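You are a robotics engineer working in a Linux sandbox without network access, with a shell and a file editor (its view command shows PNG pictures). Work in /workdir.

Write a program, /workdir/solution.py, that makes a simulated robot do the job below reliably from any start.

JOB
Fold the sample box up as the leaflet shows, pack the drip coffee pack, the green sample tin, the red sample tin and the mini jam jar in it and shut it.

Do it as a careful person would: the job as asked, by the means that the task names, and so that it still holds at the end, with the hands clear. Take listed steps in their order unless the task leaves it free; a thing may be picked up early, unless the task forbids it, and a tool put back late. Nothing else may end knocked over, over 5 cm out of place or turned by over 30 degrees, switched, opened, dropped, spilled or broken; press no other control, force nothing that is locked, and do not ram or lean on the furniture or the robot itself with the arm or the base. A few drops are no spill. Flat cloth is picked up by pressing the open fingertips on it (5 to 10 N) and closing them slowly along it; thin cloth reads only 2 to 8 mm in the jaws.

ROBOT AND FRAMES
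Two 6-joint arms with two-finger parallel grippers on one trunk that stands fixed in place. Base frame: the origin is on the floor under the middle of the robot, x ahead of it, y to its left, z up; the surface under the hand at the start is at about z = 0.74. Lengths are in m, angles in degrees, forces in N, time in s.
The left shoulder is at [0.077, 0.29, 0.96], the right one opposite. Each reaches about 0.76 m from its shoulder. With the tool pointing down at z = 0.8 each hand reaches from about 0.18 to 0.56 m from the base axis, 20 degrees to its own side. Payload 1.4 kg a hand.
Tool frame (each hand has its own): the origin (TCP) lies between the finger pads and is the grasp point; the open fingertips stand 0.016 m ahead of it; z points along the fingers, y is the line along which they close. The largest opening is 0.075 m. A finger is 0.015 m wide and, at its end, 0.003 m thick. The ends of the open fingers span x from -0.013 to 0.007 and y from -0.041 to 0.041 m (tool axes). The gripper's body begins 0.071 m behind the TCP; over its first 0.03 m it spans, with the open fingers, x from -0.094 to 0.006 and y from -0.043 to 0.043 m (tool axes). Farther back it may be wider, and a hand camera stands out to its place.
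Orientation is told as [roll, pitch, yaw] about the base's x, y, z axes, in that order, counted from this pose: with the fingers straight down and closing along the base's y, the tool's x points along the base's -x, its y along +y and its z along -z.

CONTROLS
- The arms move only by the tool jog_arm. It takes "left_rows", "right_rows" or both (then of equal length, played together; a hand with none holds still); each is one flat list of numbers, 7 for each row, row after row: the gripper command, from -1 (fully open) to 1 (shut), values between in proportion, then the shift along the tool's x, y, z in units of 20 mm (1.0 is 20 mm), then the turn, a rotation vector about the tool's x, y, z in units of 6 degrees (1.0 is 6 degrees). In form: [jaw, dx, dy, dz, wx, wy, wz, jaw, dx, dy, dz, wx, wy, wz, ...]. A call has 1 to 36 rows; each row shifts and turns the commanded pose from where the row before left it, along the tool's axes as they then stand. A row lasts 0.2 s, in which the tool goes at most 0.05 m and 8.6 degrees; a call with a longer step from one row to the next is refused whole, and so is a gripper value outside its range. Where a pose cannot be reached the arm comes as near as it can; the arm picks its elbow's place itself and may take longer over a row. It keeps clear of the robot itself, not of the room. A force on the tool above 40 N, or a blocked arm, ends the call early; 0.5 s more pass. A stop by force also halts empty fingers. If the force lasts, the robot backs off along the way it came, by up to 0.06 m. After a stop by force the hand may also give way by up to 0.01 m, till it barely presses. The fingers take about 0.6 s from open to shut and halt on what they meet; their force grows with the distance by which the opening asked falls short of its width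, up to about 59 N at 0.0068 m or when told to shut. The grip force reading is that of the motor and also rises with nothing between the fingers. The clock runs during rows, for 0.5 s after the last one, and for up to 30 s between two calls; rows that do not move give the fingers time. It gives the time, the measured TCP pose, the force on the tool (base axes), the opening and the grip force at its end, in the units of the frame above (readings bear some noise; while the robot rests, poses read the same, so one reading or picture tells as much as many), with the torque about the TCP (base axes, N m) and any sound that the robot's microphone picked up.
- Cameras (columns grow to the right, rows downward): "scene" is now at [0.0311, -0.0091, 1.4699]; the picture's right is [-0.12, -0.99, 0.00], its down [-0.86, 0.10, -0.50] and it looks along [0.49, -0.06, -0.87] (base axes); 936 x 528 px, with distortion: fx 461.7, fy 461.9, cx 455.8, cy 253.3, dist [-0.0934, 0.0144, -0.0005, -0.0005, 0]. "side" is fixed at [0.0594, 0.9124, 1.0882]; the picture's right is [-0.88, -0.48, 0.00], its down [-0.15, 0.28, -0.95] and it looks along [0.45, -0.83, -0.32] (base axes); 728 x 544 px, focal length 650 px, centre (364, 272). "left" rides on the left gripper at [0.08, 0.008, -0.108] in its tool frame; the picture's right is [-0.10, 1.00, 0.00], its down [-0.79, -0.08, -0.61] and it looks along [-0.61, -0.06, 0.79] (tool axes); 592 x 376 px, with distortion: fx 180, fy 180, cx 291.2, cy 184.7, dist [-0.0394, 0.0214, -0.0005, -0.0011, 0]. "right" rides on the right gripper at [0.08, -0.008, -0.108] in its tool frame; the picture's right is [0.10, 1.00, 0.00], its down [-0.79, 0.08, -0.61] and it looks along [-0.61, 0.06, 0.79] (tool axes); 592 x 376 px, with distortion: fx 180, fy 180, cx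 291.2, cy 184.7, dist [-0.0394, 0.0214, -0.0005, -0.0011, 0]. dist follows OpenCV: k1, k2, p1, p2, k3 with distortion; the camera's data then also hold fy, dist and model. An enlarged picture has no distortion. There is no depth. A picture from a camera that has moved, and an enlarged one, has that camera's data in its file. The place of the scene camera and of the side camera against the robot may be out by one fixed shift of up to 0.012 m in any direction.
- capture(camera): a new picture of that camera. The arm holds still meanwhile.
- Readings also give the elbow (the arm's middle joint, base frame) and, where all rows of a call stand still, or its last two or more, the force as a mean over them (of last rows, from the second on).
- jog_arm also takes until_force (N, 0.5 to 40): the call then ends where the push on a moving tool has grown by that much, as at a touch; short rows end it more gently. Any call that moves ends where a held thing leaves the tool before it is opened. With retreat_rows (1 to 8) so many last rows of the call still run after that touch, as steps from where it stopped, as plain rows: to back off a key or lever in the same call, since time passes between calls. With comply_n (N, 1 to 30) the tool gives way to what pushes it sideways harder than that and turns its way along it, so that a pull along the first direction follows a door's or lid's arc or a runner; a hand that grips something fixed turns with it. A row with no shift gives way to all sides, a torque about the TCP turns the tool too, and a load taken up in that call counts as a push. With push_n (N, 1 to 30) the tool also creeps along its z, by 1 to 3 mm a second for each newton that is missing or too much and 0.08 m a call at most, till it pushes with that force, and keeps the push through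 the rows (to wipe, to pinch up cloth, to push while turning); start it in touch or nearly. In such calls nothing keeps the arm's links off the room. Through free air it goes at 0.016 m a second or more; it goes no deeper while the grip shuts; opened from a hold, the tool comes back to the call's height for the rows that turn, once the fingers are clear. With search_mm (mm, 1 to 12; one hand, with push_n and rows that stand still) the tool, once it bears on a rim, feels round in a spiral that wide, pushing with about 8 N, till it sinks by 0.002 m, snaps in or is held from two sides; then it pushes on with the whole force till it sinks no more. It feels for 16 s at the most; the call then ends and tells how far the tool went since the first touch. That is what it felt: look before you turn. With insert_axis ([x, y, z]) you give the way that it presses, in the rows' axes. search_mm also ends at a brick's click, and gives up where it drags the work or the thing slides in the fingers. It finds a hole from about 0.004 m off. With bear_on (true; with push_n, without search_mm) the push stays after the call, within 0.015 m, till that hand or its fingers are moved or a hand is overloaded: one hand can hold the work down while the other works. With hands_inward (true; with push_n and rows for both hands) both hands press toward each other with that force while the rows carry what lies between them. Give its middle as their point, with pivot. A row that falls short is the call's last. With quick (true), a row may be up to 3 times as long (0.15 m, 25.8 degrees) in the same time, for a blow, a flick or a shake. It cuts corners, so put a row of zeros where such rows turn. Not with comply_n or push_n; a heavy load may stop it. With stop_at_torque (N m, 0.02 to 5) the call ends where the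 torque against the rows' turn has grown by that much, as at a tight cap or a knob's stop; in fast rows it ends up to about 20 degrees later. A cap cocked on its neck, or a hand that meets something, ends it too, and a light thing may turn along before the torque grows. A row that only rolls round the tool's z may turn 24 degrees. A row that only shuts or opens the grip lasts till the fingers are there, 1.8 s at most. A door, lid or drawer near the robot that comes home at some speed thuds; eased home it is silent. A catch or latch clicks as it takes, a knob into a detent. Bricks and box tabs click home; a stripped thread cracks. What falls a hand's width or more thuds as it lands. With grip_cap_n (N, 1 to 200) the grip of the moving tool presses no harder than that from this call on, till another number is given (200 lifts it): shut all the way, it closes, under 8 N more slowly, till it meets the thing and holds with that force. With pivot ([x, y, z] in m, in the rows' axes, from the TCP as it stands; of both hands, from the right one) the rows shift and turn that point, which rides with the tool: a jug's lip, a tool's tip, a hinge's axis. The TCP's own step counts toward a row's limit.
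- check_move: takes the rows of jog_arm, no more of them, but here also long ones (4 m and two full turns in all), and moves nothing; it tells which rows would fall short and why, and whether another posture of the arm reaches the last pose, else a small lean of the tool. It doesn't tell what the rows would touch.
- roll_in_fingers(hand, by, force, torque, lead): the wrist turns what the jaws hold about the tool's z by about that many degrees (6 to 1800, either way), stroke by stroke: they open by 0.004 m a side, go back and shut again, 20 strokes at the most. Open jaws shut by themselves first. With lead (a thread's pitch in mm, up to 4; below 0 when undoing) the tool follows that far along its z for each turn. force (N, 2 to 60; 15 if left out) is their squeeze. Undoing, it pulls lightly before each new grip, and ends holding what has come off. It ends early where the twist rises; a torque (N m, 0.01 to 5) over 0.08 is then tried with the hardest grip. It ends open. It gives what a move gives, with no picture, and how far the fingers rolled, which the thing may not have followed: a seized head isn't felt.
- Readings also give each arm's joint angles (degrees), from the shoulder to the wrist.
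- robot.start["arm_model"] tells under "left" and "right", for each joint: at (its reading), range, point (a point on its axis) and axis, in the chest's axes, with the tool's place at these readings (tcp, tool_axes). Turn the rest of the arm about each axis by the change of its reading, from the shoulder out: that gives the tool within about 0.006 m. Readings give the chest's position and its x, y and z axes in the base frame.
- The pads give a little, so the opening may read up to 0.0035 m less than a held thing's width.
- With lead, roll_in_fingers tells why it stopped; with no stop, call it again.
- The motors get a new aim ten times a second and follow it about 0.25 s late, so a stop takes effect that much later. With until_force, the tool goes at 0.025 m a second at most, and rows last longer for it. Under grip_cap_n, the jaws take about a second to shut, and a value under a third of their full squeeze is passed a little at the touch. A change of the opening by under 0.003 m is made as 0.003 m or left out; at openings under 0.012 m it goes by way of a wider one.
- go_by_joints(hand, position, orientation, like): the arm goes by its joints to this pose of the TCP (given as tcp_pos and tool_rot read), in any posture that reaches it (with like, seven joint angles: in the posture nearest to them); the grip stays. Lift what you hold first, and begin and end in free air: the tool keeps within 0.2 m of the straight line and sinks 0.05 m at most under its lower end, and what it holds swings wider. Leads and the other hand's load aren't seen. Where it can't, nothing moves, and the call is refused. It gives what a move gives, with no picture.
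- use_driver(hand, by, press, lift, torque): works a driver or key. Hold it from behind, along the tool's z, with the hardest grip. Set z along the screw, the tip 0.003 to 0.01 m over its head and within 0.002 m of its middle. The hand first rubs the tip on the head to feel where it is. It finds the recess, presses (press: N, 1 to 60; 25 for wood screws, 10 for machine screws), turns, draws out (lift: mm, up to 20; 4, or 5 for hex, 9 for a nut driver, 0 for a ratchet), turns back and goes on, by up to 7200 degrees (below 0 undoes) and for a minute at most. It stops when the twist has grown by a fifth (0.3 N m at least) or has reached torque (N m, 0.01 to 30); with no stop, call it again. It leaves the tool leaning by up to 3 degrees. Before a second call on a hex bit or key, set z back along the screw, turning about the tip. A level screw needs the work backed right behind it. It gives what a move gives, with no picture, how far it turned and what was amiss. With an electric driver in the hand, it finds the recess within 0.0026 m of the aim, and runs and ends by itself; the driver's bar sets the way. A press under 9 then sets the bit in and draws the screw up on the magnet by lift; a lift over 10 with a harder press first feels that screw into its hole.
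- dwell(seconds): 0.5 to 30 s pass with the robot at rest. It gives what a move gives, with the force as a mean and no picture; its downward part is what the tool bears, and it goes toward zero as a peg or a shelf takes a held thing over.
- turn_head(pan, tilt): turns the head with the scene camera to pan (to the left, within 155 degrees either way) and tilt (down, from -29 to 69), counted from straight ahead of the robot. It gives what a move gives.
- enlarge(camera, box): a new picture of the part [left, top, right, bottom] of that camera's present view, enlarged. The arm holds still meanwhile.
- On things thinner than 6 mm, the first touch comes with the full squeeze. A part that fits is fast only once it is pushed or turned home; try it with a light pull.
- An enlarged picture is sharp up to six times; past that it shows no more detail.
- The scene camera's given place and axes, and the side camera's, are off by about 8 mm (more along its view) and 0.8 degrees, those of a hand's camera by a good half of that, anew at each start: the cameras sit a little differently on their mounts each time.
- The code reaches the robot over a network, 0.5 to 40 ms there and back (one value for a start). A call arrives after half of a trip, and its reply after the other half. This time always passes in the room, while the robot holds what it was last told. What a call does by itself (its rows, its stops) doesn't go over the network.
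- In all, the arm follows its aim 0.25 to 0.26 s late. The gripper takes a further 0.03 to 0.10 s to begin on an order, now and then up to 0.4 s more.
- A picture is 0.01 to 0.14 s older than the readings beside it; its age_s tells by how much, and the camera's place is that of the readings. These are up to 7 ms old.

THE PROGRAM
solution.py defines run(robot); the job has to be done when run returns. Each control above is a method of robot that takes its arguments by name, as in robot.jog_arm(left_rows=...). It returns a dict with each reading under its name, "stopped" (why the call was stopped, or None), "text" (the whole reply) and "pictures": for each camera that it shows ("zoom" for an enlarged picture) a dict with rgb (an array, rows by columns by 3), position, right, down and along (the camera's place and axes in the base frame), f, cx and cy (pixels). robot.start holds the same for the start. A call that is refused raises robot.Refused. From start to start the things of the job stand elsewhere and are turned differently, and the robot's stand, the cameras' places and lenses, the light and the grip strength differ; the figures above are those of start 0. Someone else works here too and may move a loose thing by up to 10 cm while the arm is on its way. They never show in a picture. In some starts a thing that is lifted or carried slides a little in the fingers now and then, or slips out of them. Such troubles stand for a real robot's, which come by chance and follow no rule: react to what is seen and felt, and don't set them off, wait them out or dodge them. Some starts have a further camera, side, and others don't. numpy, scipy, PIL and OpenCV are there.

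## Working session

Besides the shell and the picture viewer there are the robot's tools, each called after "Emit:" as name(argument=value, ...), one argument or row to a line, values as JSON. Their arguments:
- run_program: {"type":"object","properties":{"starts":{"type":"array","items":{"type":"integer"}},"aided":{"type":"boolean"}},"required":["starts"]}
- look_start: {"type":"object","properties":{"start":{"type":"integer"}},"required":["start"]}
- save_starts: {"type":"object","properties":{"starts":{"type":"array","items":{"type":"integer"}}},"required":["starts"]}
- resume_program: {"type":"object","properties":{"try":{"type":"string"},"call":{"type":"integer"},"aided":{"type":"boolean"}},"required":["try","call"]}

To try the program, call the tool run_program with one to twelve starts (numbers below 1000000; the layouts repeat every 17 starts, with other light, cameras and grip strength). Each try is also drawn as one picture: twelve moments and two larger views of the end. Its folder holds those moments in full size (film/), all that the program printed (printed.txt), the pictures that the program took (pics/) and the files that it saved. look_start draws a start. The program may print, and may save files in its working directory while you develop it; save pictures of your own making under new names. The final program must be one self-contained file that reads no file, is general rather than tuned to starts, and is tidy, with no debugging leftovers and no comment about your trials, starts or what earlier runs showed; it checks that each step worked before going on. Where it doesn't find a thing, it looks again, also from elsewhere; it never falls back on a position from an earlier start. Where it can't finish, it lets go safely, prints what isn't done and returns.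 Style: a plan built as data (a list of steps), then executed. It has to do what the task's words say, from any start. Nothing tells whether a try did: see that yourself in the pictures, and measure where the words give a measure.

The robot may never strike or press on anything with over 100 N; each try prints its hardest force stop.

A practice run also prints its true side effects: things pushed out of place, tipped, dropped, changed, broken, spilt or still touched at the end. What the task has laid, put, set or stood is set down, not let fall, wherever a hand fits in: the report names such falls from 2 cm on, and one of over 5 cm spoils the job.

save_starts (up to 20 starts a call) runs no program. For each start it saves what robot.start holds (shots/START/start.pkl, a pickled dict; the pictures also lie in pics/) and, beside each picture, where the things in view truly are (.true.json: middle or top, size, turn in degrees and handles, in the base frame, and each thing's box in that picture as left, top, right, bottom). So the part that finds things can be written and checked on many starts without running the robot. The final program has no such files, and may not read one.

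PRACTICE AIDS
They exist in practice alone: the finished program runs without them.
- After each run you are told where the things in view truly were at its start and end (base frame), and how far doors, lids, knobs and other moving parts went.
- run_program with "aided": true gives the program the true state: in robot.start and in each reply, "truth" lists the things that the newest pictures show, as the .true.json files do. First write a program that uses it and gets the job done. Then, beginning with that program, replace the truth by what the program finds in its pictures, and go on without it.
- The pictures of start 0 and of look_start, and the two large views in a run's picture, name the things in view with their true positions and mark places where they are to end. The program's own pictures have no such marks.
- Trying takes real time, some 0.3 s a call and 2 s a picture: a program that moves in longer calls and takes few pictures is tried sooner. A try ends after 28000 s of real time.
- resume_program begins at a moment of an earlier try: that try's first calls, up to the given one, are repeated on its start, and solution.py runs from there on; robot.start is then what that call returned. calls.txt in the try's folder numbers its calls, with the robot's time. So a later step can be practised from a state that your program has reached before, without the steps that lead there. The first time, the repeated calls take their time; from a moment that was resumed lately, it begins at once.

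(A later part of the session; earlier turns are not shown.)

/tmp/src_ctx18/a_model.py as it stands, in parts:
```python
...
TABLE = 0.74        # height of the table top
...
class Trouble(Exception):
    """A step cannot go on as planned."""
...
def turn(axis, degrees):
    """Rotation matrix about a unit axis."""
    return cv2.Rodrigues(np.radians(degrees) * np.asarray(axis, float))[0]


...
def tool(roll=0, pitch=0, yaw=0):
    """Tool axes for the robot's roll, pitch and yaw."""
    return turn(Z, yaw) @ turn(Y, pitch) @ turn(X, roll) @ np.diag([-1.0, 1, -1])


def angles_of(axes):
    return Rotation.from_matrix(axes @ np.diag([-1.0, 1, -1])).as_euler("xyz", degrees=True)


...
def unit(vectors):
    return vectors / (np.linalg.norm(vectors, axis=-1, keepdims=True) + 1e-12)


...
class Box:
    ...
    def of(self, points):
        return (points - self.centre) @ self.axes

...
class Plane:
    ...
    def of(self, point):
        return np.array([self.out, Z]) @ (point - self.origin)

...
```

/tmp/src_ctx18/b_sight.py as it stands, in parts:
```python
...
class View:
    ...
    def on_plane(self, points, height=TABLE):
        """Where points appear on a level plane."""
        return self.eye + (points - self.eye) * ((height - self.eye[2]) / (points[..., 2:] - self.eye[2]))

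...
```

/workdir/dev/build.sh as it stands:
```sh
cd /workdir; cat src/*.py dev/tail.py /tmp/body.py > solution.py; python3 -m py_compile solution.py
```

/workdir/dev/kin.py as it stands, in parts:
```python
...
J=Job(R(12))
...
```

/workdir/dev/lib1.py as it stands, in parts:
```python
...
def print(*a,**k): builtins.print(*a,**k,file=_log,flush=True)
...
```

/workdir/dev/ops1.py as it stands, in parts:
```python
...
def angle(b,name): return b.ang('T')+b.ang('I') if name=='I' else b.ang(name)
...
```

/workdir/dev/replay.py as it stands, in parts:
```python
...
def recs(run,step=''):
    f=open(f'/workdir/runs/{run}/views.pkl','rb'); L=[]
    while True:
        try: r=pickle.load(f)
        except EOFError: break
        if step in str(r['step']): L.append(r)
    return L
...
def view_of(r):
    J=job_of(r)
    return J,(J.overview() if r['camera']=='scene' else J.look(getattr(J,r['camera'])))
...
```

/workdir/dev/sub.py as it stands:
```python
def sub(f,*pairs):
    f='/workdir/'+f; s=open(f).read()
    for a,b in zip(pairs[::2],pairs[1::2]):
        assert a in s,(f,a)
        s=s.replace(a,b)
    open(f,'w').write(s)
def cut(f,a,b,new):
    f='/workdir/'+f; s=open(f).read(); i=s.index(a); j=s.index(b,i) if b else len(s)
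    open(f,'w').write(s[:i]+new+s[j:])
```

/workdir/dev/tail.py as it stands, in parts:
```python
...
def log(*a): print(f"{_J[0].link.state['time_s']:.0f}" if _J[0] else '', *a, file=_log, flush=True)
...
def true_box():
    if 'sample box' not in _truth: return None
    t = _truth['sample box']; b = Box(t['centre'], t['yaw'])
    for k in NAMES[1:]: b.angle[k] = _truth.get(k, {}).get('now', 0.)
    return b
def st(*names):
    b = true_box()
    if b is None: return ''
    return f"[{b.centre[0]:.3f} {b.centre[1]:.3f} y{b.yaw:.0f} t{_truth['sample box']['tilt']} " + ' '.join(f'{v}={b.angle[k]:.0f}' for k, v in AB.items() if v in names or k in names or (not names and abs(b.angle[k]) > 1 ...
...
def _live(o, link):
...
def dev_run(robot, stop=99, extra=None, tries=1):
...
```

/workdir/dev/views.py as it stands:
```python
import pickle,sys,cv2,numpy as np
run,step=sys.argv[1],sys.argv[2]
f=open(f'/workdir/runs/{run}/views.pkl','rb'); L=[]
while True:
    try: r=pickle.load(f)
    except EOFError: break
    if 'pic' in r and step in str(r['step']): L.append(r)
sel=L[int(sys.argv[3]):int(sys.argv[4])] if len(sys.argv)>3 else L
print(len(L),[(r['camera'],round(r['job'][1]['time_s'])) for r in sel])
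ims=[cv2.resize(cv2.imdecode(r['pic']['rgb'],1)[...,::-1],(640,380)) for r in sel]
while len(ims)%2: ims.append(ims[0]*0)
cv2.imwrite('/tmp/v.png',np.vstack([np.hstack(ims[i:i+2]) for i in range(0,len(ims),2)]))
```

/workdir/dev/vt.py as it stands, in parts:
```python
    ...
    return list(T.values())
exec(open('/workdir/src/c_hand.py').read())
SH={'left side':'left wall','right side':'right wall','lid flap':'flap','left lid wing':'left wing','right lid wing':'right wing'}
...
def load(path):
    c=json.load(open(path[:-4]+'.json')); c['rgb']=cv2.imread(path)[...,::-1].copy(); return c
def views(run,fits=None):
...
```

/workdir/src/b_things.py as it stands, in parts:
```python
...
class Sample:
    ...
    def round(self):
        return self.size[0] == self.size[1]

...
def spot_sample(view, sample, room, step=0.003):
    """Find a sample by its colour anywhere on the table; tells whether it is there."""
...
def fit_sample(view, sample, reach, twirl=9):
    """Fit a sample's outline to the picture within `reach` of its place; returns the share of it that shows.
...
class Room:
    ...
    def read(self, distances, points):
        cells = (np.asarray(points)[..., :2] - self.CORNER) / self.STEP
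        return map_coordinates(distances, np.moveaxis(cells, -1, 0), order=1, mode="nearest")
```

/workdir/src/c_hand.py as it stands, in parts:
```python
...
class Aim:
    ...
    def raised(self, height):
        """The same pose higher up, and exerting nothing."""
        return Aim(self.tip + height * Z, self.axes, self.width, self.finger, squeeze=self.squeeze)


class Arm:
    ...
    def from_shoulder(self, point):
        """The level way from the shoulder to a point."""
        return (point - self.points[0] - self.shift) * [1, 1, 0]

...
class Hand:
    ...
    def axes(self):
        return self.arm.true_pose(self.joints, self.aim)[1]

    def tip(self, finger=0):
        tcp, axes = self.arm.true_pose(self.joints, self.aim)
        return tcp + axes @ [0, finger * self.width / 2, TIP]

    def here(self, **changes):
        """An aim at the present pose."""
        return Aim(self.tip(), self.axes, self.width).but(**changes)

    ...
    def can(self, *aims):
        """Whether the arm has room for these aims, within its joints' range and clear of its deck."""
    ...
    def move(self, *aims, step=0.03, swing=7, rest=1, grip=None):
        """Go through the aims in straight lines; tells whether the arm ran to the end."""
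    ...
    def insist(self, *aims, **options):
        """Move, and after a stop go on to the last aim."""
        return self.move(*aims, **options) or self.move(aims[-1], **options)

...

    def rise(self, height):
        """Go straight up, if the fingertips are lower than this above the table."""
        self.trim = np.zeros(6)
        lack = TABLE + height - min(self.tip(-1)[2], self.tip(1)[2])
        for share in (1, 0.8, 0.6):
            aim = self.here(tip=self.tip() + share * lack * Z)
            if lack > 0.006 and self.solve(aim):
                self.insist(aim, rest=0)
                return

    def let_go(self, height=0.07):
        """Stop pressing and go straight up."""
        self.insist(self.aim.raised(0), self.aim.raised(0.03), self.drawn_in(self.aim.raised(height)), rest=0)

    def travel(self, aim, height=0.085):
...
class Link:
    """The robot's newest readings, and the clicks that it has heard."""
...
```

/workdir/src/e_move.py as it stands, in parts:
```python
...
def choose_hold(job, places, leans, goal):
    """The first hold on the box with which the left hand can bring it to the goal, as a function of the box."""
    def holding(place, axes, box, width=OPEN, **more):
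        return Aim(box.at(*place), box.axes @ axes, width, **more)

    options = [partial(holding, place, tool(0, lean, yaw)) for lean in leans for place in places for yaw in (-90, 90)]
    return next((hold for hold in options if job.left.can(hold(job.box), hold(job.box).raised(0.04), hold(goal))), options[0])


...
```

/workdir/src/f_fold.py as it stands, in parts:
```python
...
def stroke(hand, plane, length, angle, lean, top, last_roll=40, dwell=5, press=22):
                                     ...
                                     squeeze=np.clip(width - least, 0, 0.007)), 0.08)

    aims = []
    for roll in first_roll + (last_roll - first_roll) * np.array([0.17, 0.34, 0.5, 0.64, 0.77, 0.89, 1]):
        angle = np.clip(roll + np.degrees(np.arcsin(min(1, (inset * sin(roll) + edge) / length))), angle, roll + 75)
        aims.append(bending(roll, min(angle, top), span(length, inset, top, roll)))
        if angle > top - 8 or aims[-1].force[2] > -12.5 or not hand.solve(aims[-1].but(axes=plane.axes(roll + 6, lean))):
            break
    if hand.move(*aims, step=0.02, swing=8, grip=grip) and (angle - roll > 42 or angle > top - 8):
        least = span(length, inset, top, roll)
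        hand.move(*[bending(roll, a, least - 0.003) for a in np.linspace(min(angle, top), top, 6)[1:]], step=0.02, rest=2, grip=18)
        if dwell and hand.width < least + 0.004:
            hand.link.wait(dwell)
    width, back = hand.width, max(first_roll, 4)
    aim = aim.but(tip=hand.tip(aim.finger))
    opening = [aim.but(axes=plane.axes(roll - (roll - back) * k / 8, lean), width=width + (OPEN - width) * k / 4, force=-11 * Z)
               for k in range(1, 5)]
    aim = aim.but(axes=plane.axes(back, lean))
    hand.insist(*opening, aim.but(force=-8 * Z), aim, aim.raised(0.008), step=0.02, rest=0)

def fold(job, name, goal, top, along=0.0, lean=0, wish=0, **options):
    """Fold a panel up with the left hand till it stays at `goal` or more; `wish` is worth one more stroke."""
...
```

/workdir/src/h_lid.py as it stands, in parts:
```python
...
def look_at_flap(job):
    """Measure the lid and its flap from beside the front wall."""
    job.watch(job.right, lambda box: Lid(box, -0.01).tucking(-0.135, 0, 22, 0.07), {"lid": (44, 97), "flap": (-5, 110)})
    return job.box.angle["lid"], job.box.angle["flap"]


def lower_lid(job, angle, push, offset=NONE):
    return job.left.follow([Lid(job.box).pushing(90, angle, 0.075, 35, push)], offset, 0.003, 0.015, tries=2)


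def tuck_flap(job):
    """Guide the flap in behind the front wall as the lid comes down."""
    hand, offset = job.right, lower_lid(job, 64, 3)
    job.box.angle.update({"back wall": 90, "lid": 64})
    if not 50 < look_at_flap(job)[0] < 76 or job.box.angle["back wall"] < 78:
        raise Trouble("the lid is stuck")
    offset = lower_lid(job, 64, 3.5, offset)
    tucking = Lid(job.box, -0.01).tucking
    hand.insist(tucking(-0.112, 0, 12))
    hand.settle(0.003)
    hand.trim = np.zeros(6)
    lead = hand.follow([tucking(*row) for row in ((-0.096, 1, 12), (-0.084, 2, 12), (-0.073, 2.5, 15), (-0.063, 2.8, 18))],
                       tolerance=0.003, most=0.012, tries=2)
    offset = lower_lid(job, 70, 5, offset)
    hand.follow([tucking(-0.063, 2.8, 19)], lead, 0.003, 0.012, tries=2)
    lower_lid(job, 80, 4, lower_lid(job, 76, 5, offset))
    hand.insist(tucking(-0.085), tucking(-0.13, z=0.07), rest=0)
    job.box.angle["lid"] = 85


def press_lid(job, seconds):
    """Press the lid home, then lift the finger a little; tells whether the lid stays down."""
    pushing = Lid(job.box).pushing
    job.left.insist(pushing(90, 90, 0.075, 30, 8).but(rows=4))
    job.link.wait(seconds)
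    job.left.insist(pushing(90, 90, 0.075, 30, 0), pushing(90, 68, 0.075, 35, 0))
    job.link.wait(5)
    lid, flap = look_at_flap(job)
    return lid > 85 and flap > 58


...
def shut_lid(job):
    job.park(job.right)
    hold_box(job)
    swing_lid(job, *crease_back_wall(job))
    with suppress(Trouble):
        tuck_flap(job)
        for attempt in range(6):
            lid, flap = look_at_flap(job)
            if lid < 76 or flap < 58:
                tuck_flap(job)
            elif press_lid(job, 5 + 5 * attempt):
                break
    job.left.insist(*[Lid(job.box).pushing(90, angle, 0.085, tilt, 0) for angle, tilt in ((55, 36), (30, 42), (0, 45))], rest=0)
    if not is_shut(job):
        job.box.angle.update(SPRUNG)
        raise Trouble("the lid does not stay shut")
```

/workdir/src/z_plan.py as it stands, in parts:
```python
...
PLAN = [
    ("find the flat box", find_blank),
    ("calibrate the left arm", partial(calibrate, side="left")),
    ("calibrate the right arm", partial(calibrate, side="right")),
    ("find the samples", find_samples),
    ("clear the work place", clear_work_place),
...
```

```bash
cd /workdir; echo 56; sed -n '/== 3 /,/== 5 /p;/== 21 /,$p' runs/151_start56/log.txt | cut -c1-200; echo 70; sed -n '/== 14 /,$p' runs/151_start70/log.txt | cut -c1-160 | head -64; echo 55; sed -n '/== 23 /,$p' runs/151_start55/log.txt | cut -c1-200
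```

```text
56
56 == 3 find the samples (call 51, real 105) [0.428 0.017 y-19 t0 ]
56   jam jar 0.71 [ 192.5 -343. ] moved [18.5  0. ] err [-211.5  -49. ] z0.757 t0
56 == 4 clear the work place (call 52, real 109) [0.428 0.017 y-19 t0 ]
107 == 5 lay the blank out (call 89, real 160) [0.428 0.017 y-19 t0 ]
902 == 21 pack the red tin (call 687, real 1102) [0.384 0.065 y-12 t0 L=89 R=89 LFe=90 RFe=90 LBe=90 RBe=94 F=90 T=81 I=98 Fl=63 LW=88 RW=86]
919   fit [0.6 0.6] 0 err [-3.9 -3.7] -1.1  (0.1s)
929   fit [ 0.8 -0.1] -0 err [-3.2 -3.8] -1.1  (0.1s)
929 == 22 pack the jam jar (call 710, real 1135) [0.384 0.065 y-12 t0 L=89 R=89 LFe=90 RFe=90 LBe=90 RBe=94 F=90 T=81 I=98 Fl=63 LW=88 RW=86]
929 FAILED Trouble('the jam jar cannot be set aside') [('pack', 1787), ('set_aside', 1365)] [0.384 0.065 y-12 t0 L=89 R=89 LFe=90 RFe=90 LBe=90 RBe=94 F=90 T=81 I=98 Fl=63 LW=88 RW=86]
948 == 22 pack the jam jar (call 713, real 1157) [0.384 0.065 y-12 t0 L=89 R=89 LFe=90 RFe=90 LBe=90 RBe=94 F=90 T=81 I=98 Fl=63 LW=88 RW=86]
949 FAILED Trouble('the jam jar cannot be set aside') [('pack', 1787), ('set_aside', 1365)] [0.384 0.065 y-12 t0 L=89 R=89 LFe=90 RFe=90 LBe=90 RBe=94 F=90 T=81 I=98 Fl=63 LW=88 RW=86]
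966 == 22 pack the jam jar (call 717, real 1180) [0.384 0.065 y-12 t0 L=89 R=89 LFe=90 RFe=90 LBe=90 RBe=94 F=90 T=81 I=98 Fl=63 LW=88 RW=86]
967 FAILED Trouble('the jam jar cannot be set aside') [('pack', 1787), ('set_aside', 1365)] [0.384 0.065 y-12 t0 L=89 R=89 LFe=90 RFe=90 LBe=90 RBe=94 F=90 T=81 I=98 Fl=63 LW=88 RW=86]
70
628 == 14 set the box for packing (call 505, real 771) [0.384 0.195 y1 t0 L=89 R=89 LFe=90 RFe=90 LBe=92 RBe=95 F=90 T=83 I=96]
630   fit [ 8.7 23. ] 1 err [-0.9  4.1] -0.0  (0.1s)
644    !! row 1 (row 1: joint 4 at its end (1 is at the shoulder) rise
645    !! row 1 (row 1: joint 4 at its end (1 is at the shoulder) rise
648   fit [3.8 3.4] 1 err [ 6.6 -1.4] 0.6  (0.1s)
648 == 15 check the back ears (call 522, real 795) [0.371 0.070 y-8 t0 L=89 R=90 LFe=90 RFe=90 LBe=92 RBe=95 F=90 T=83 I=96]
651   fit [-13.4   8.4] 0 err [-6.8  7.1] 0.9 RBe=97/95 LBe=91/92 (0.6s)
651 == 16 fold the flap up (call 527, real 798) [0.371 0.070 y-8 t0 L=89 R=90 LFe=90 RFe=90 LBe=92 RBe=95 F=90 T=83 I=96]
654   fit [-1.  -2.6] -0 err [-7.8  4.4] 0.6 Fl=-1/0 (0.4s)
657   fit FAILED [0.371 0.070 y-8 t0 L=89 R=90 LFe=90 RFe=90 LBe=92 RBe=95 F=90 T=83 I=96]
658   fit [11.4 -4. ] -0 err [3.5 0.5] 0.4  (0.5s)
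663   fit [-9.1  5. ] 0 err [-5.6  5.5] 0.5 Fl=0/0 (0.3s)
676   fit [-2.3 -0.5] 0 err [-7.9  6. ] 0.8 Fl=31/31 (0.3s)
680   fit [-7.5  8.8] 0 err [-15.3  14.8] 1.1  (0.1s)
692    !! row 6 (row 6: joint 4 at its end (1 is at the shoulder) steer_box
692    !! row 1 (row 1: joint 4 at its end (1 is at the shoulder) steer_box
693    !! row 1 (row 1: joint 4 at its end (1 is at the shoulder) rise
694    !! row 1 (row 1: joint 4 at its end (1 is at the shoulder) rise
697   fit FAILED [0.365 0.060 y-9 t0 L=89 R=91 LFe=90 RFe=90 LBe=92 RBe=95 F=90 T=83 I=96 Fl=31]
698   fit [-3.7 -4. ] 0 err [5.1 1.3] 0.8  (0.1s)
703   fit [-12.2   3.9] -0 err [-7.1  5.1] 0.7 Fl=32/30 (0.4s)
724   fit [ -5.1 -16.9] 0 err [-9.2  5.3] -0.2 Fl=39/41 (0.4s)
728   fit [ 9.4 -2.8] 0 err [0.2 2.5] -0.1  (0.1s)
738   fit [ 2.2 -3.7] 1 err [2.  0.5] -0.1  (0.1s)
743   fit [-9.3  4.9] -0 err [-7.3  5.4] -0.2 Fl=40/41 (0.3s)
762   fit [0.  0.5] 0 err [-7.2  5.9] 0.0 Fl=62/64 (0.4s)
762 == 17 fold the right wing up (call 621, real 920) [0.374 0.061 y-8 t0 L=89 R=91 LFe=90 RFe=90 LBe=92 RBe=94 F=90 T=83 I=96 Fl=64]
766   fit [ 6. -1.] -0 err [-1.3  4.9] -0.1 RW=9/0 (0.4s)
778   fit [ 2.2 -0.2] -0 err [-1.1  4.7] -0.2 RW=14/12 (0.4s)
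798   fit [-6.3 -1.2] 2 err [-0.3  4.5] 0.4 RW=25/27 (0.4s)
813   fit [-14.3  -5.4] 4 err [-1.7  6.1] -0.2 RW=33/35 (1.4s)
817   fit FAILED [0.356 0.053 y-2 t0 L=89 R=91 LFe=90 RFe=90 LBe=92 RBe=94 F=90 T=83 I=96 Fl=64 RW=35]
819   fit FAILED [0.356 0.053 y-2 t0 L=89 R=91 LFe=90 RFe=90 LBe=92 RBe=94 F=90 T=83 I=96 Fl=64 RW=35]
821    !! row 1 (row 1: joint 4 at its end (1 is at the shoulder) rise
823   fit [-6.9 -1. ] -0 err [-8.6  5.1] -0.2  (0.5s)
826   fit [-8.9  9.4] 0 err [-17.4  14.5] 0.1  (0.5s)
838    !! row 1 (row 1: joint 4 at its end (1 is at the shoulder) rise
838    !! row 1 (row 1: joint 4 at its end (1 is at the shoulder) rise
841   fit FAILED [0.372 0.058 y-8 t0 L=89 R=90 LFe=90 RFe=90 LBe=92 RBe=94 F=90 T=83 I=96 Fl=64 RW=35]
843   fit [ 4.  -5.9] 1 err [3.8 2.3] 0.0  (0.1s)
847   fit [-3.8  2.1] -0 err [-0.1  4.4] -0.0 RW=33/35 (0.4s)
862   fit [-16.   -4.9] 5 err [-0.1  6.5] 0.1 RW=35/38 (0.4s)
863   fit [-3.3 -1.2] -0 err [-3.4  5.3] 0.0 RW=35/38 (0.3s)
866   fit [10.3 -3.5] 0 err [7.  1.9] 0.2  (0.5s)
878    !! row 6 (row 6: joint 4 at its end (1 is at the shoulder) steer_box
879    !! row 1 (row 1: joint 4 at its end (1 is at the shoulder) steer_box
880    !! row 1 (row 1: joint 4 at its end (1 is at the shoulder) rise
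881    !! row 1 (row 1: joint 4 at its end (1 is at the shoulder) rise
883   fit FAILED [0.428 -0.027 y82 t0 L=89 R=92 LFe=90 RFe=90 LBe=91 RBe=94 F=90 T=83 I=96 Fl=64 RW=38]
885   fit FAILED [0.428 -0.027 y82 t0 L=89 R=92 LFe=90 RFe=90 LBe=91 RBe=94 F=90 T=83 I=96 Fl=64 RW=38]
888   fit FAILED [0.428 -0.027 y82 t0 L=89 R=92 LFe=90 RFe=90 LBe=91 RBe=94 F=90 T=83 I=96 Fl=63 RW=38]
891   fit FAILED [0.428 -0.027 y82 t0 L=89 R=92 LFe=90 RFe=90 LBe=91 RBe=94 F=90 T=83 I=96 Fl=63 RW=38]
894   fit FAILED [0.428 -0.027 y82 t0 L=89 R=92 LFe=90 RFe=90 LBe=91 RBe=94 F=90 T=83 I=96 Fl=63 RW=38]
897   fit FAILED [0.428 -0.027 y82 t0 L=89 R=92 LFe=90 RFe=90 LBe=91 RBe=94 F=90 T=83 I=96 Fl=63 RW=38]
900   fit FAILED [0.428 -0.027 y82 t0 L=89 R=92 LFe=90 RFe=90 LBe=91 RBe=94 F=90 T=83 I=96 Fl=63 RW=38]
900 FAILED Trouble('the box is lost from sight') [('fold', 1459), ('bring_back', 1207), ('move_box', 1198), ('steer_box', 1180), ('watch', 1032)] [0.428 -0.027 
902    !! row 6 (row 6: joint 4 at its end (1 is at the shoulder) clear_hands
903    !! row 1 (row 1: joint 4 at its end (1 is at the shoulder) clear_hands
907 == 17 fold the right wing up (call 749, real 1084) [0.428 -0.027 y82 t0 L=89 R=92 LFe=90 RFe=90 LBe=91 RBe=94 F=90 T=83 I=96 Fl=63 RW=37]
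909   fit FAILED [0.428 -0.027 y82 t0 L=89 R=92 LFe=90 RFe=90 LBe=91 RBe=94 F=90 T=83 I=96 Fl=63 RW=37]
912   fit FAILED [0.428 -0.027 y82 t0 L=89 R=92 LFe=90 RFe=90 LBe=91 RBe=94 F=90 T=83 I=96 Fl=63 RW=37]
915   fit FAILED [0.428 -0.027 y82 t0 L=89 R=92 LFe=90 RFe=90 LBe=91 RBe=94 F=90 T=83 I=96 Fl=63 RW=37]
918   fit FAILED [0.428 -0.027 y82 t0 L=89 R=92 LFe=90 RFe=90 LBe=91 RBe=94 F=90 T=83 I=96 Fl=63 RW=37]
921   fit FAILED [0.428 -0.027 y82 t0 L=89 R=92 LFe=90 RFe=90 LBe=91 RBe=94 F=90 T=83 I=96 Fl=63 RW=37]
55
966 == 23 shut the lid (call 740, real 1168) [0.383 0.080 y-13 t0 L=89 R=90 LFe=90 RFe=90 LBe=87 RBe=96 F=90 T=79 I=100 Fl=65 LW=90 RW=85]
974   fit [-8.  -0.2] -0 err [-13.7 -15.2] -0.6  (0.1s)
978   fit [10.  -0.7] -0 err [ -3.7 -15.9] -0.6  (0.1s)
990   fit [0.9 0.2] 1 err [ -5.1 -16.8] -0.3  (0.1s)
995   fit [-4.4  0.2] -0 err [ -9.5 -16.6] -0.4  (0.1s)
1002   fit [ 0.8 -0.3] -0 err [ -8.7 -16.9] -0.4 B=1/0 Lid=-1/-0 (0.9s)
1027   fit [0.  4.4] 0 err [ -8.6 -12.5] -0.1 B=29/0 Lid=-5/10 Fl=60/52 (0.8s)
1054   fit [-1.7 -5.6] -0 err [-10.4 -18.2] -0.3 Lid=64/65 Fl=50/53 RW=79/87 LFe=84/90 (0.9s)
1072   fit [ 3.5 -4.5] -2 err [-10.9 -16.7] -0.3 Lid=84/86 Fl=41/92 RW=79/87 LFe=82/90 (0.9s)
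1076   fit [-1.5  0.4] 0 err [-10.4 -16.3] -0.1 Lid=87/88 Fl=77/91 RW=79/88 LFe=83/90 (0.9s)
1082   fit [-0.8  0.8] 0 err [-11.2 -15.5] -0.0 Fl=77/91 RW=79/88 (0.1s)
1082 == 24 end (call 837, real 1349) [0.393 0.071 y-16 t0 L=89 R=89 LFe=90 RFe=90 LBe=93 RBe=93 F=90 T=79 I=100 B=88 Lid=88 Fl=91 LW=90 RW=88]
```

```bash
cd /workdir; python3 - <<'E'
import glob,re
for f in sorted(glob.glob('runs/1[45][0-5]*_start*/log.txt')):
    T=open(f).read()
    m=re.search(r'(\d+) == 6 fold.*?\n(.*?)(\d+) == 7',T,re.S)
    if m:
        s=int(f.split('start')[1].split('/')[0])
        print(f[5:-8], s%17, int(m[3])-int(m[1]), 'b',m[2].count('blocked'), ' '.join(re.findall(r' R=-?\d+/(-?\d+)',m[2])),end=' | ')
        m=re.search(r'(\d+) == 17 fold.*?\n(.*?)(\d+) == 18',T,re.S)
        if m and '151' in f: print(int(m[3])-int(m[1]), ' '.join(re.findall(r' RW=-?\d+/(-?\d+)',m[2])),end=' | ')
        x=re.findall(r'Lid=(\d+/\d+) Fl=(\d+/\d+)',T); print(x[-1] if x else '')
E
```

```text
140_start17 0 78 b 0 0 11 27 36 72 80 | ('94/92', '75/88')
140_start23 6 91 b 0 0 11 29 71 71 80 | ('92/94', '76/86')
140_start24 7 61 b 0 0 13 28 37 74 | 
140_start25 8 65 b 0 0 3 23 37 78 | 
140_start26 9 49 b 0 0 24 43 78 | ('93/94', '83/86')
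140_start27 10 65 b 1 0 14 26 35 78 | ('91/92', '76/88')
140_start28 11 50 b 0 0 19 36 78 | 
140_start30 13 50 b 0 0 23 39 78 | ('91/93', '77/87')
140_start31 14 47 b 0 0 8 28 74 | ('89/92', '81/88')
140_start32 15 47 b 0 0 22 38 76 | 
140_start33 16 66 b 0 0 8 26 35 74 | ('93/93', '75/87')
141_start19 2 170 b 4 0 12 20 29 25 25 25 34 26 26 26 27 27 39 78 | 
141_start32 15 48 b 0 0 22 38 75 | ('96/94', '70/86')
141_start35 1 51 b 0 0 20 38 79 | ('96/92', '70/88')
141_start36 2 64 b 1 0 11 23 32 72 | ('93/94', '75/86')
141_start37 3 51 b 0 0 5 27 76 | ('92/93', '76/87')
141_start38 4 102 b 0 0 11 26 36 73 73 81 | ('96/94', '69/86')
141_start39 5 64 b 0 0 13 26 35 75 | ('95/94', '71/86')
141_start41 7 81 b 0 0 8 26 37 73 79 | ('91/93', '75/87')
141_start45 11 63 b 0 0 11 25 34 74 | ('96/93', '69/87')
141_start46 12 86 b 0 0 13 26 67 67 73 | ('95/92', '75/87')
142_start19 2 176 b 3 0 14 29 31 33 33 34 33 35 35 73 73 76 | 
143_start38 4 78 b 0 0 15 32 34 38 78 | 
144_start38 4 165 b 0 0 8 12 21 25 34 72 72 77 | 
145_start19 2 192 b 4 0 14 26 30 34 37 37 36 38 38 69 69 74 74 74 | ('42/41', '41/52')
145_start34 0 67 b 0 0 20 35 73 79 | ('90/94', '95/85')
145_start40 6 47 b 0 0 14 32 76 | ('96/93', '71/87')
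145_start42 8 72 b 0 0 22 39 73 76 | ('95/93', '71/87')
145_start43 9 52 b 0 0 22 38 77 | ('90/93', '79/87')
145_start44 10 59 b 0 0 12 26 36 74 | ('96/93', '70/87')
145_start47 13 71 b 0 0 16 32 72 77 | ('90/94', '83/85')
145_start48 14 48 b 0 0 13 32 78 | ('97/95', '69/85')
145_start49 15 48 b 0 0 15 33 78 | ('97/95', '68/85')
145_start50 16 50 b 0 0 22 38 78 | ('94/93', '73/87')
145_start53 2 124 b 3 0 7 16 24 30 39 39 51 51 51 78 | ('91/19', '70/52')
145_start59 8 51 b 0 0 22 39 79 | ('95/93', '75/87')
151_start51 0 61 b 0 0 12 29 38 77 | 176 0 10 23 28 34 34 35 35 61 87 89 | ('95/93', '75/87')
151_start52 1 49 b 0 0 17 33 76 | 108 0 13 30 40 40 87 89 | ('95/93', '68/86')
151_start54 3 52 b 0 0 24 40 78 | 127 0 14 25 34 44 44 44 76 89 | ('95/93', '71/87')
151_start55 4 99 b 0 0 6 22 33 73 73 80 | 104 0 5 23 31 71 71 85 | ('87/88', '77/91')
151_start56 5 110 b 0 0 10 22 29 34 72 72 81 | 136 0 5 11 25 30 38 38 71 86 | 
151_start57 6 75 b 0 0 16 32 62 79 | 130 0 10 27 29 34 34 39 83 86 | ('95/93', '70/87')
151_start58 7 100 b 0 0 14 26 34 72 72 79 | 111 0 8 24 31 38 38 71 86 | ('91/92', '83/88')
151_start60 9 89 b 0 0 0 5 26 62 76 | 148 0 1 23 26 27 30 30 66 81 89 | ('96/95', '71/85')
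151_start61 10 72 b 0 0 9 20 28 32 76 | 123 0 7 22 27 32 32 32 70 86 | ('92/92', '76/88')
151_start62 11 74 b 0 0 11 24 29 36 75 | 178 1 13 19 25 26 31 36 36 65 87 89 | ('96/94', '67/86')
151_start70 2 152 b 0 0 11 23 29 32 34 36 37 37 69 69 81 | 
151_start87 2 275 b 0 0 12 23 31 31 32 32 32 32 32 35 35 34 37 37 38 38 38 39 39 39 76 | 199 0 1 8 22 33 33 33 36 36 36 69 88 | ('94/93', '70/86')
```

```bash
cd /workdir; cat src/b_things.py; python3 dev/views.py 151_start56 "find the samples" 0 1
```

```text
# ------------------------------------------------------------ the samples and the table

@dataclass
class Sample:
    """A thing to be packed: what it looks like, how to hold it and where it goes."""
    name: str
    size: tuple         # length, width, height; round if the first two are equal
    tint: object        # tells its pixels from red, green and blue against the table's
    grip: float         # N
    slot: tuple         # x and y in the box, the hand's yaw there and the leans that it may have
    neck: float = 1.0   # width of its top against that of its foot
    place: np.ndarray = None
    yaw: float = 0.0

    @property
    def round(self):
        return self.size[0] == self.size[1]

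    @property
    def radius(self):
        return self.size[0] / 2 if self.round else np.hypot(*self.size[:2]) / 2

    def solid(self, yaw):
        """Corners about the middle of its foot."""
        ring = ray(np.arange(0, 360, 10)).T if self.round else np.array([(1, 1), (-1, 1), (-1, -1), (1, -1)])
        ring = np.c_[ring * self.size[:2] / 2, np.zeros(len(ring))] @ turn(Z, yaw).T
        return np.r_[ring, ring + 0.65 * self.size[2] * Z, self.neck * ring + self.size[2] * Z]

    def gap(self, points):
        """Level distance of points from its side."""
        local = ((points - self.place) @ turn(Z, self.yaw))[..., :2]
        if self.round:
            return np.linalg.norm(local, axis=-1) - self.radius
        return (np.abs(local) - np.array(self.size[:2]) / 2).max(-1)


def samples():
    tin, upright = (0.052, 0.052, 0.029), (-10, -20, 0, -30)
    return [Sample("coffee pack", (0.076, 0.05, 0.028), lambda r, g, b: (b > 1.3 * r) & (b > 1.15 * g) & (r < 0.8),
                   8, (-0.033, 0.035, 0, upright)),
            Sample("green tin", tin, lambda r, g, b: (g > 1.25 * r) & (g > 1.25 * b), 15, (-0.035, -0.025, 90, upright)),
            Sample("red tin", tin, lambda r, g, b: (r > 2 * g) & (r > 1.7 * b) & (g < 1.5 * b), 15, (0.035, -0.025, 90, upright)),
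            Sample("jam jar", (0.043, 0.043, 0.034), lambda r, g, b: (r > 1.85 * b) & (g > 1.2 * b) & (g > 0.5 * r),
                   15, (0.041, 0.035, 90, (-20, -30)), 0.9)]


def spot_sample(view, sample, room, step=0.003):
    """Find a sample by its colour anywhere on the table; tells whether it is there."""
    grid = table_grid((0.15, 0.75), (-0.55, 0.4), step, TABLE + sample.size[2])
    tinted = view.from_above(sample.tint(*np.moveaxis(view.colour, -1, 0)) * view.free.astype(np.float32), grid)

    def mean(image, size):
        return cv2.blur(image, (int(size / step) | 1,) * 2)

    if sample.name == "jam jar":
        blue = view.from_above(view.colour[..., 2], grid)
        score = np.minimum(mean(blue, 0.024) / (mean(blue, 0.054) + 0.05) - 1, 12 * mean(tinted, 0.054))
    else:
        score = mean(tinted, 0.045) - np.maximum(0, 4 * mean(tinted, 0.16) - 1)
    score *= room.read(room.from_leaflet, view.on_plane(grid)) > 0
    cell = np.unravel_index(cv2.GaussianBlur(score, (0, 0), 1.5).argmax(), score.shape)
    if score[cell] < 0.3:
        return False
    sample.place = np.r_[grid[cell][:2], TABLE]
    return fit_sample(view, sample, 0.026, 90) > 0.7


def fit_sample(view, sample, reach, twirl=9):
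    """Fit a sample's outline to the picture within `reach` of its place; returns the share of it that shows.

    From near by its size also tells its distance, which makes up for an error in the hand's height."""
    shade = np.log(view.colour + 0.12)
    measures = [0.6 * shade.mean(-1), shade[..., 0] - shade[..., 2], shade[..., 0] + shade[..., 2] - 2 * shade[..., 1]]

    def contrast(yaw, shifts, blur, full):
        corners = 0.96 * sample.solid(yaw) + sample.place + 0.0007 * Z     # edges are rounded
        order = cv2.convexHull(view.project(corners).astype(np.float32), returnPoints=False)[:, 0]
        loop = corners[np.r_[order, order[0]]]
        run = np.r_[0, np.linalg.norm(np.diff(view.project(loop), axis=0), axis=1).cumsum()]
        points = np.stack([np.interp(np.linspace(0, run[-1], 48, False), run, c) for c in loop.T], 1)
        pixels = view.project(points + shifts[:, None])
        across = blur * unit(np.roll(pixels, 1, 1) - np.roll(pixels, -1, 1))[..., ::-1] * [1, -1]
        change = np.linalg.norm([view.read(m, pixels + across) - view.read(m, pixels - across) for m in measures], axis=0)
        seen = view.read(view.free, pixels + across, 0) * view.read(view.free, pixels - across, 0)
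        return (full(change) * seen).sum(1) / np.maximum(seen.sum(1), 30)

    distance = np.linalg.norm(sample.place - view.eye)
    scale, heights = view.focal[0] / distance, np.arange(-0.009, 0.007, 0.0015) if distance < 0.3 else [0]
    for span, step, turns, notch, levels in ((reach, 0.002, twirl, 4.5, []), (0.005, 0.001, 2, 2, heights), (0.002, 0.0005, 3, 1, [])):
        offsets, sight = np.arange(-span, span + step / 2, step), sample.place + 0.02 * Z - view.eye
        along = [sight * (TABLE + level - sample.place[2]) / sight[2] for level in levels] or [NONE]
        shifts = (np.stack(np.meshgrid(offsets, offsets, [0.0]), -1).reshape(-1, 1, 3) + along).reshape(-1, 3)
        yaws = [sample.yaw] if sample.round else sample.yaw + np.arange(-turns, turns + 0.1, notch)
        scores = np.array([contrast(yaw, shifts, max(1.5, step * scale), lambda c: np.tanh(c / 0.4)) for yaw in yaws])
        which, shift = np.unravel_index(scores.argmax(), scores.shape)
        sample.place, sample.yaw = sample.place + shifts[shift], yaws[which]
    return contrast(sample.yaw, NONE[None], max(2, 0.002 * scale), lambda c: c > 0.14)[0]


class Room:
    """What a scene picture tells of the table: how far places lie from its rim and from the leaflet."""
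    STEP, CORNER = 0.005, np.array([0.0, -0.7])

    def __init__(self, view):
        grid = table_grid((0.0, 1.0), (-0.7, 0.8), self.STEP)
        bare, light, card = (view.from_above(np.float32(m), grid) for m in (view.bare, view.light, view.card))
        ahead = (grid[..., 0] > 0.45) & (np.abs(grid[..., 1] - 0.15) < 0.45)
        leaflet = self.largest(cv2.morphologyEx(np.uint8((light > 1.3) & (card < 0.5) & ahead), cv2.MORPH_CLOSE, np.ones((2, 2))))
        top = self.largest(cv2.morphologyEx(np.uint8((bare > 0.5) & (light > 0.7)), cv2.MORPH_OPEN, np.ones((5, 5))))
        self.from_leaflet, self.from_rim = self.distances(1 - leaflet), self.distances(top)

    @staticmethod
    def largest(mask):
        """The filled hull of a mask's largest patch."""
        hull = np.zeros_like(mask)
        for patch in sorted(cv2.findContours(mask, cv2.RETR_EXTERNAL, cv2.CHAIN_APPROX_NONE)[0], key=cv2.contourArea)[-1:]:
            cv2.fillConvexPoly(hull, cv2.convexHull(patch), 1)
        return hull

    def distances(self, mask):
        inside, outside = (cv2.distanceTransform(m, cv2.DIST_L2, 5) for m in (mask, 1 - mask))
        return self.STEP * (np.minimum(inside, 999) - outside)

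    def read(self, distances, points):
        cells = (np.asarray(points)[..., :2] - self.CORNER) / self.STEP
        return map_coordinates(distances, np.moveaxis(cells, -1, 0), order=1, mode="nearest")
1 [('scene', 56)]
```

View /tmp/v.png

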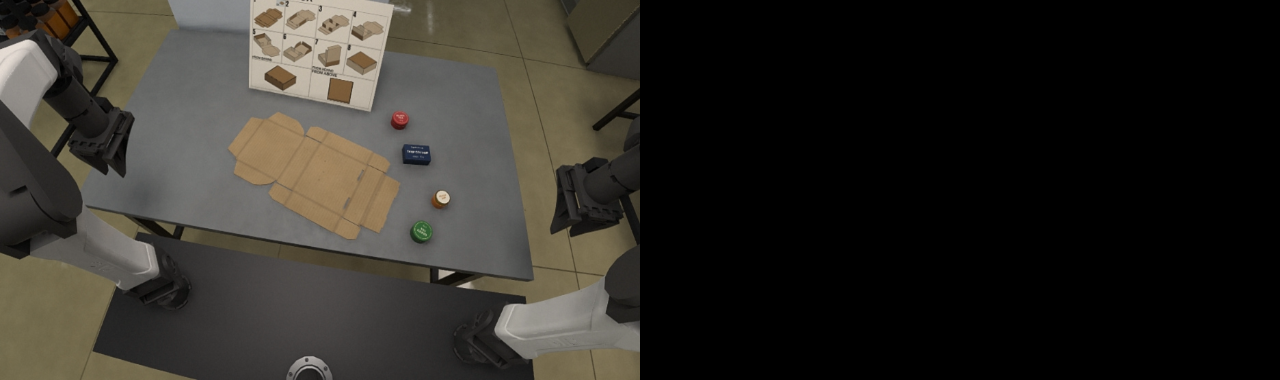

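```bash
cd /workdir; python3 - <<'E'
exec(open('/workdir/dev/sub.py').read())
cut('src/b_things.py','    score *= room.read(room.from_leaflet','def fit_sample','''    score *= (room.read(room.from_leaflet, view.on_plane(grid)) > 0) & (room.read(room.from_rim, grid) > 0.004)
    peaks, fits = cv2.GaussianBlur(score, (0, 0), 1.5), []
    while len(fits) < 3 and peaks.max() > 0.28 and not any(fit[0] > 0.88 for fit in fits):
        sample.place = np.r_[grid[np.unravel_index(peaks.argmax(), peaks.shape)][:2], TABLE]
        peaks[np.linalg.norm((grid - sample.place)[..., :2], axis=-1) < 0.05] = 0
        fits.append((fit_sample(view, sample, 0.026, 90), sample.place, sample.yaw))
    if not fits:
        return False
    share, sample.place, sample.yaw = max(fits, key=lambda fit: fit[0])
    return share > 0.7


''')
cut('src/c_hand.py','    def rise(self','    def let_go','''    def rise(self, height):
        """Go straight up, if the fingertips are lower than this above the table; far out the hand tips to get there."""
        self.trim = np.zeros(6)
        lack = TABLE + height - min(self.tip(-1)[2], self.tip(1)[2])
        if lack < 0.006:
            return
        across = np.cross(unit(self.arm.from_shoulder(self.tip())), Z)
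        aims = [self.here(tip=self.tip() + share * lack * Z, axes=turn(across, tilt) @ self.axes)
                for share in (1, 0.8, 0.6) for tilt in (0, 6, 12, 20)]
        aim = next(filter(self.can, aims), None) or next(filter(self.solve, aims), None)
        if aim:
            self.insist(aim, rest=0)

''')
sub('src/e_move.py','''    return next((hold for hold in options if job.left.can(hold(job.box), hold(job.box).raised(0.04), hold(goal))), options[0])''',
'''    for lift in (0.04, 0):
        for hold in options:
            if job.left.can(hold(job.box), hold(job.box).raised(0.04), hold(goal), hold(goal).raised(lift)):
                return hold
    return options[0]''')
sub('src/h_lid.py','''    """Guide the flap in behind the front wall as the lid comes down."""
    hand, offset = job.right, lower_lid(job, 64, 3)
    job.box.angle.update({"back wall": 90, "lid": 64})
    if not 50 < look_at_flap(job)[0] < 76 or job.box.angle["back wall"] < 78:
        raise Trouble("the lid is stuck")
''','''    """Guide the flap in behind the front wall as the lid comes down, unless it holds the lid down already."""
    hand, offset = job.right, lower_lid(job, 64, 3)
    job.box.angle.update({"back wall": 90, "lid": 64})
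    lid, _ = look_at_flap(job)
    if lid < 50 or job.box.angle["back wall"] < 78:
        raise Trouble("the lid is stuck")
    if lid > 76:
        return False
''','''    job.box.angle["lid"] = 85
''','''    job.box.angle["lid"] = 85
    return True
''','''            if lid < 76 or flap < 58:
                tuck_flap(job)
            elif press_lid(job, 5 + 5 * attempt):
                break
''','''            if (lid < 76 or flap < 58) and tuck_flap(job):
                continue
            if press_lid(job, 5 + 5 * attempt) > 88.5 - attempt:
                break
''','''    """Press the lid home, then lift the finger a little; tells whether the lid stays down."""''','''    """Press the lid home, then lift the finger a little; returns the angle at which the lid stays."""''',
'''    lid, flap = look_at_flap(job)
    return lid > 85 and flap > 58
''','''    lid, flap = look_at_flap(job)
    return lid if flap > 58 else 0
''')
E
sh dev/build.sh; cat > /tmp/spot.py <<'E'
exec(open('/workdir/dev/replay.py').read())
import glob,time
bad=0;n=0
for f in sorted(glob.glob('/workdir/runs/1[45][0-5]_start*/views.pkl')):
    run=f.split('/')[-2]
    R=[r for r in recs(run,'find the samples') if r.get('camera')=='scene']
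    if not R: continue
    r=R[0]; J,view=view_of(r)
    S=[s for s in pickle.load(open(f.replace('views','steps'),'rb')) if s['step']==3][0]
    room=_live(S['job'][0]['room'],None); out=[]
    for s in J.samples:
        ok=spot_sample(view,s,room); c=fit_sample(view,s,0.004)
        T=[t for k,t in r['truth'].items() if s.name.split()[-1] in k and 'centre' in t]
        e=min(np.linalg.norm(t['centre'][:2]-s.place[:2]) for t in T); rim=room.read(room.from_rim,[s.place])[0]
        n+=1
        if not ok or e>0.025 or c<0.85 or rim<0.035: out.append(f'{s.name} {ok} {c:.2f} e{e*1000:.0f} rim{rim*1000:.0f}')
    if out: print(run,out)
print(n)
E
cat dev/kin.py | head -8; python3 /tmp/spot.py
```

```text
# kinematics sandbox: J with uncalibrated arms
import sys,glob,pickle
for f in sorted(glob.glob('/workdir/src/*.py')): exec(compile(open(f).read(),f,'exec'))
np.set_printoptions(precision=1,suppress=True,linewidth=200)
class R:
    def __init__(s,i): s.start=pickle.load(open(f'/workdir/shots/{i}/start.pkl','rb'))
J=Job(R(12))
def comp(hand,aim,box):
141_start36 ['green tin True 1.00 e25 rim338']
192
```

```bash
cd /workdir; grep -h "== 6 \|== 17 " runs/151_start87/log.txt runs/151_start70/log.txt | cut -c1-70; cp src/f_fold.py /tmp/f_fold_a.py; python3 - <<'E'
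exec(open('/workdir/dev/sub.py').read())
sub('src/f_fold.py','''    if hand.move(*aims, step=0.02, swing=8, grip=grip) and (angle - roll > 42 or angle > top - 8):
''','''    firm = sum(each.force[2] < -17 for each in aims)
    parts = [(aims[:firm], grip), (aims[firm:], 7)]
    if all(hand.move(*part, step=0.02, swing=8, rest=0, grip=cap) for part, cap in parts if part) and (angle - roll > 42 or angle > top - 8):
''','''step=0.02, rest=2, grip=18)''','''step=0.02, rest=2,
                  grip=18 if firm == len(aims) else 9)''')
E
cat > /tmp/body.py <<'E'
def extra(J):
    _f = Link.call; h=J.left; n=[0]
    def c(self, control, **kw):
        r = _f(self, control, **kw)
        if control=='jog_arm' and kw.get('grip_cap_n') and 'stroke' in [f.name for f in traceback.extract_stack()]:
            tcp,ax=h.reading; tt,ta=h.target
            log('   in',(J.box.of(h.tip(h.aim.finger))*1000).round(), 'w',round(h.width*1000),round((h.aim.width-h.aim.squeeze)*1000),'g',r['left_grasp_force'],kw['grip_cap_n'],'roll',angles_of(J.box.axes.T@h.axes@tool(0,0,90).T@tool()).round()[1],'F',r['left_wrist_force'],h.aim.force[2].round(), ((true_box().centre - J.box.centre)[:2] * 1000).round(), st('R','RW')[-12:])
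        return r
    Link.call = c
    PLAN[STEP][1](J)
STEP=6
def run(robot): dev_run(robot, stop=STEP, extra=extra)
E
sh dev/build.sh
```

```text
140 == 6 fold the right wall up (call 119, real 199) [0.399 0.175 y-34
413 == 6 fold the right wall up (call 333, real 494) [0.377 0.208 y-46
930 == 17 fold the right wing up (call 735, real 1134) [0.363 0.068 y-
150 == 6 fold the right wall up (call 132, real 204) [0.404 0.177 y-33
762 == 17 fold the right wing up (call 621, real 920) [0.374 0.061 y-8
907 == 17 fold the right wing up (call 749, real 1084) [0.428 -0.027 y
936 == 17 fold the right wing up (call 778, real 1130) [0.428 -0.027 y
```

Emit:
resume_program(
  try="151_start87",
  call=119,
  aided=true,
)

```text
start 87: the program crashed; ended at 309 s after 141 calls; force stops 4, the hardest at 40 N; side effects: none; picture: runs/152_start87/film.png
truly, at the start (base frame, m): sample box middle [0.479, 0.123, 0.741], turned -27.0 degrees; drip coffee pack middle [0.489, -0.297, 0.754], turned 61.0 degrees; sample box inside top [0.48, 0.124, 0.743], turned -27.0 degrees; sample tin middle [0.624, -0.115, 0.754], turned -159.0 degrees; sample tin middle [0.361, -0.121, 0.754], turned 11.0 degrees; mini jam jar middle [0.397, -0.198, 0.757], turned 133.0 degrees; sample box left front ear middle [0.332, 0.081, 0.741], turned to -0.0 degrees (shut 90.0, open 0.0); sample box wall top middle [0.418, 0.005, 0.741], turned to -0.0 degrees (shut 90.0, open 0.0); sample box front wall middle [0.431, 0.03, 0.741], turned to -0.0 degrees (shut 90.0, open 0.0); sample box inner wall middle [0.405, -0.02, 0.741], turned to -0.0 degrees (shut 90.0, open 0.0); sample box left side middle [0.38, 0.174, 0.741], turned to 0.0 degrees (shut 90.0, open 0.0);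 sample box right front ear middle [0.53, -0.022, 0.741], turned to -0.0 degrees (shut 90.0, open 0.0); sample box left back ear middle [0.428, 0.266, 0.741], turned to 0.0 degrees (shut 90.0, open 0.0); sample box right side middle [0.579, 0.071, 0.741], turned to 0.0 degrees (shut 90.0, open 0.0); sample box back wall middle [0.527, 0.215, 0.741], turned to -0.0 degrees (shut 90.0, open 0.0); sample box right back ear middle [0.626, 0.163, 0.741], turned to 0.0 degrees (shut 90.0, open 0.0)
truly, at the end (base frame, m): sample box middle [0.349, 0.221, 0.742], turned -42.0 degrees; drip coffee pack middle [0.489, -0.297, 0.754], turned 61.0 degrees; sample box inside top [0.35, 0.222, 0.743], turned -42.0 degrees; sample tin middle [0.546, -0.367, 0.755], turned -160.0 degrees; sample tin middle [0.353, -0.297, 0.755], turned 11.0 degrees; mini jam jar middle [0.395, -0.228, 0.757], turned 133.0 degrees; sample box right side middle [0.423, 0.154, 0.763], turned to 59.0 degrees (shut 90.0, open 0.0); sample box right front ear middle [0.353, 0.076, 0.763], turned to 0.0 degrees (shut 90.0, open 0.0); sample box right back ear middle [0.492, 0.232, 0.763], turned to 0.0 degrees (shut 90.0, open 0.0); sample box front wall middle [0.279, 0.143, 0.742], turned to 0.0 degrees (shut 90.0, open 0.0); sample box back wall middle [0.418, 0.298, 0.742], turned to 0.0 degrees (shut 90.0, open 0.0); sample box wall top middle [0.26, 0.122, 0.742], turned to -0.0 degrees (shut 90.0, open 0.0); sample box inner wall middle [0.242, 0.101, 0.742], turned to -0.0 degrees (shut 90.0, open 0.0); sample box left side middle [0.265, 0.295, 0.742], turned to 0.2 degrees (shut 90.0, open 0.0); sample box right lid wing middle [0.561, 0.307, 0.742], turned to 0.1 degrees (shut 90.0, open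 0.0); sample box lid middle [0.484, 0.372, 0.742], turned to -0.0 degrees (shut 90.0, open 0.0)
truly, parts that move: sample box left front ear turns from 90 (shut) to 0 (open) degrees: -0 at the start, -0.1 to -0 on the way, -0.1 at the end; sample box wall top turns from 90 (shut) to 0 (open) degrees: -0 at the start, -0 to -0 on the way, -0 at the end; sample box front wall turns from 90 (shut) to 0 (open) degrees: -0 at the start, -0 to 0.3 on the way, 0 at the end; sample box inner wall turns from 90 (shut) to 0 (open) degrees: -0 at the start, -0 to -0 on the way, -0 at the end; sample box left side turns from 90 (shut) to 0 (open) degrees: 0 at the start, 0 to 0.2 on the way, 0.2 at the end; sample box right front ear turns from 90 (shut) to 0 (open) degrees: -0 at the start, -0 to -0 on the way, 0 at the end; sample box left back ear turns from 90 (shut) to 0 (open) degrees: 0 at the start, 0 to 0.2 on the way, 0.2 at the end; sample box right side turns from 90 (shut) to 0 (open) degrees: 0 at the start, 0 to 103.7 on the way, 59 at the end
Traceback (most recent call last):
  File "solution.py", line 2176, in run
    def run(robot): dev_run(robot, stop=STEP, extra=extra)
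                    ~~~~~~~^^^^^^^^^^^^^^^^^^^^^^^^^^^^^^^
  File "solution.py", line 2130, in dev_run
    if extra: extra(J)
              ~~~~~^^^
  File "solution.py", line 2174, in extra
    PLAN[STEP][1](J)
    ~~~~~~~~~~~~~^^^
  File "solution.py", line 1469, in fold
    job.watch(job.left, over, {name: (0, 110)})
    ~~~~~~~~~^^^^^^^^^^^^^^^^^^^^^^^^^^^^^^^^^^
  File "solution.py", line 1039, in watch
    raise Trouble("the box is lost from sight")
<run_path>.Trouble: the box is lost from sight
```

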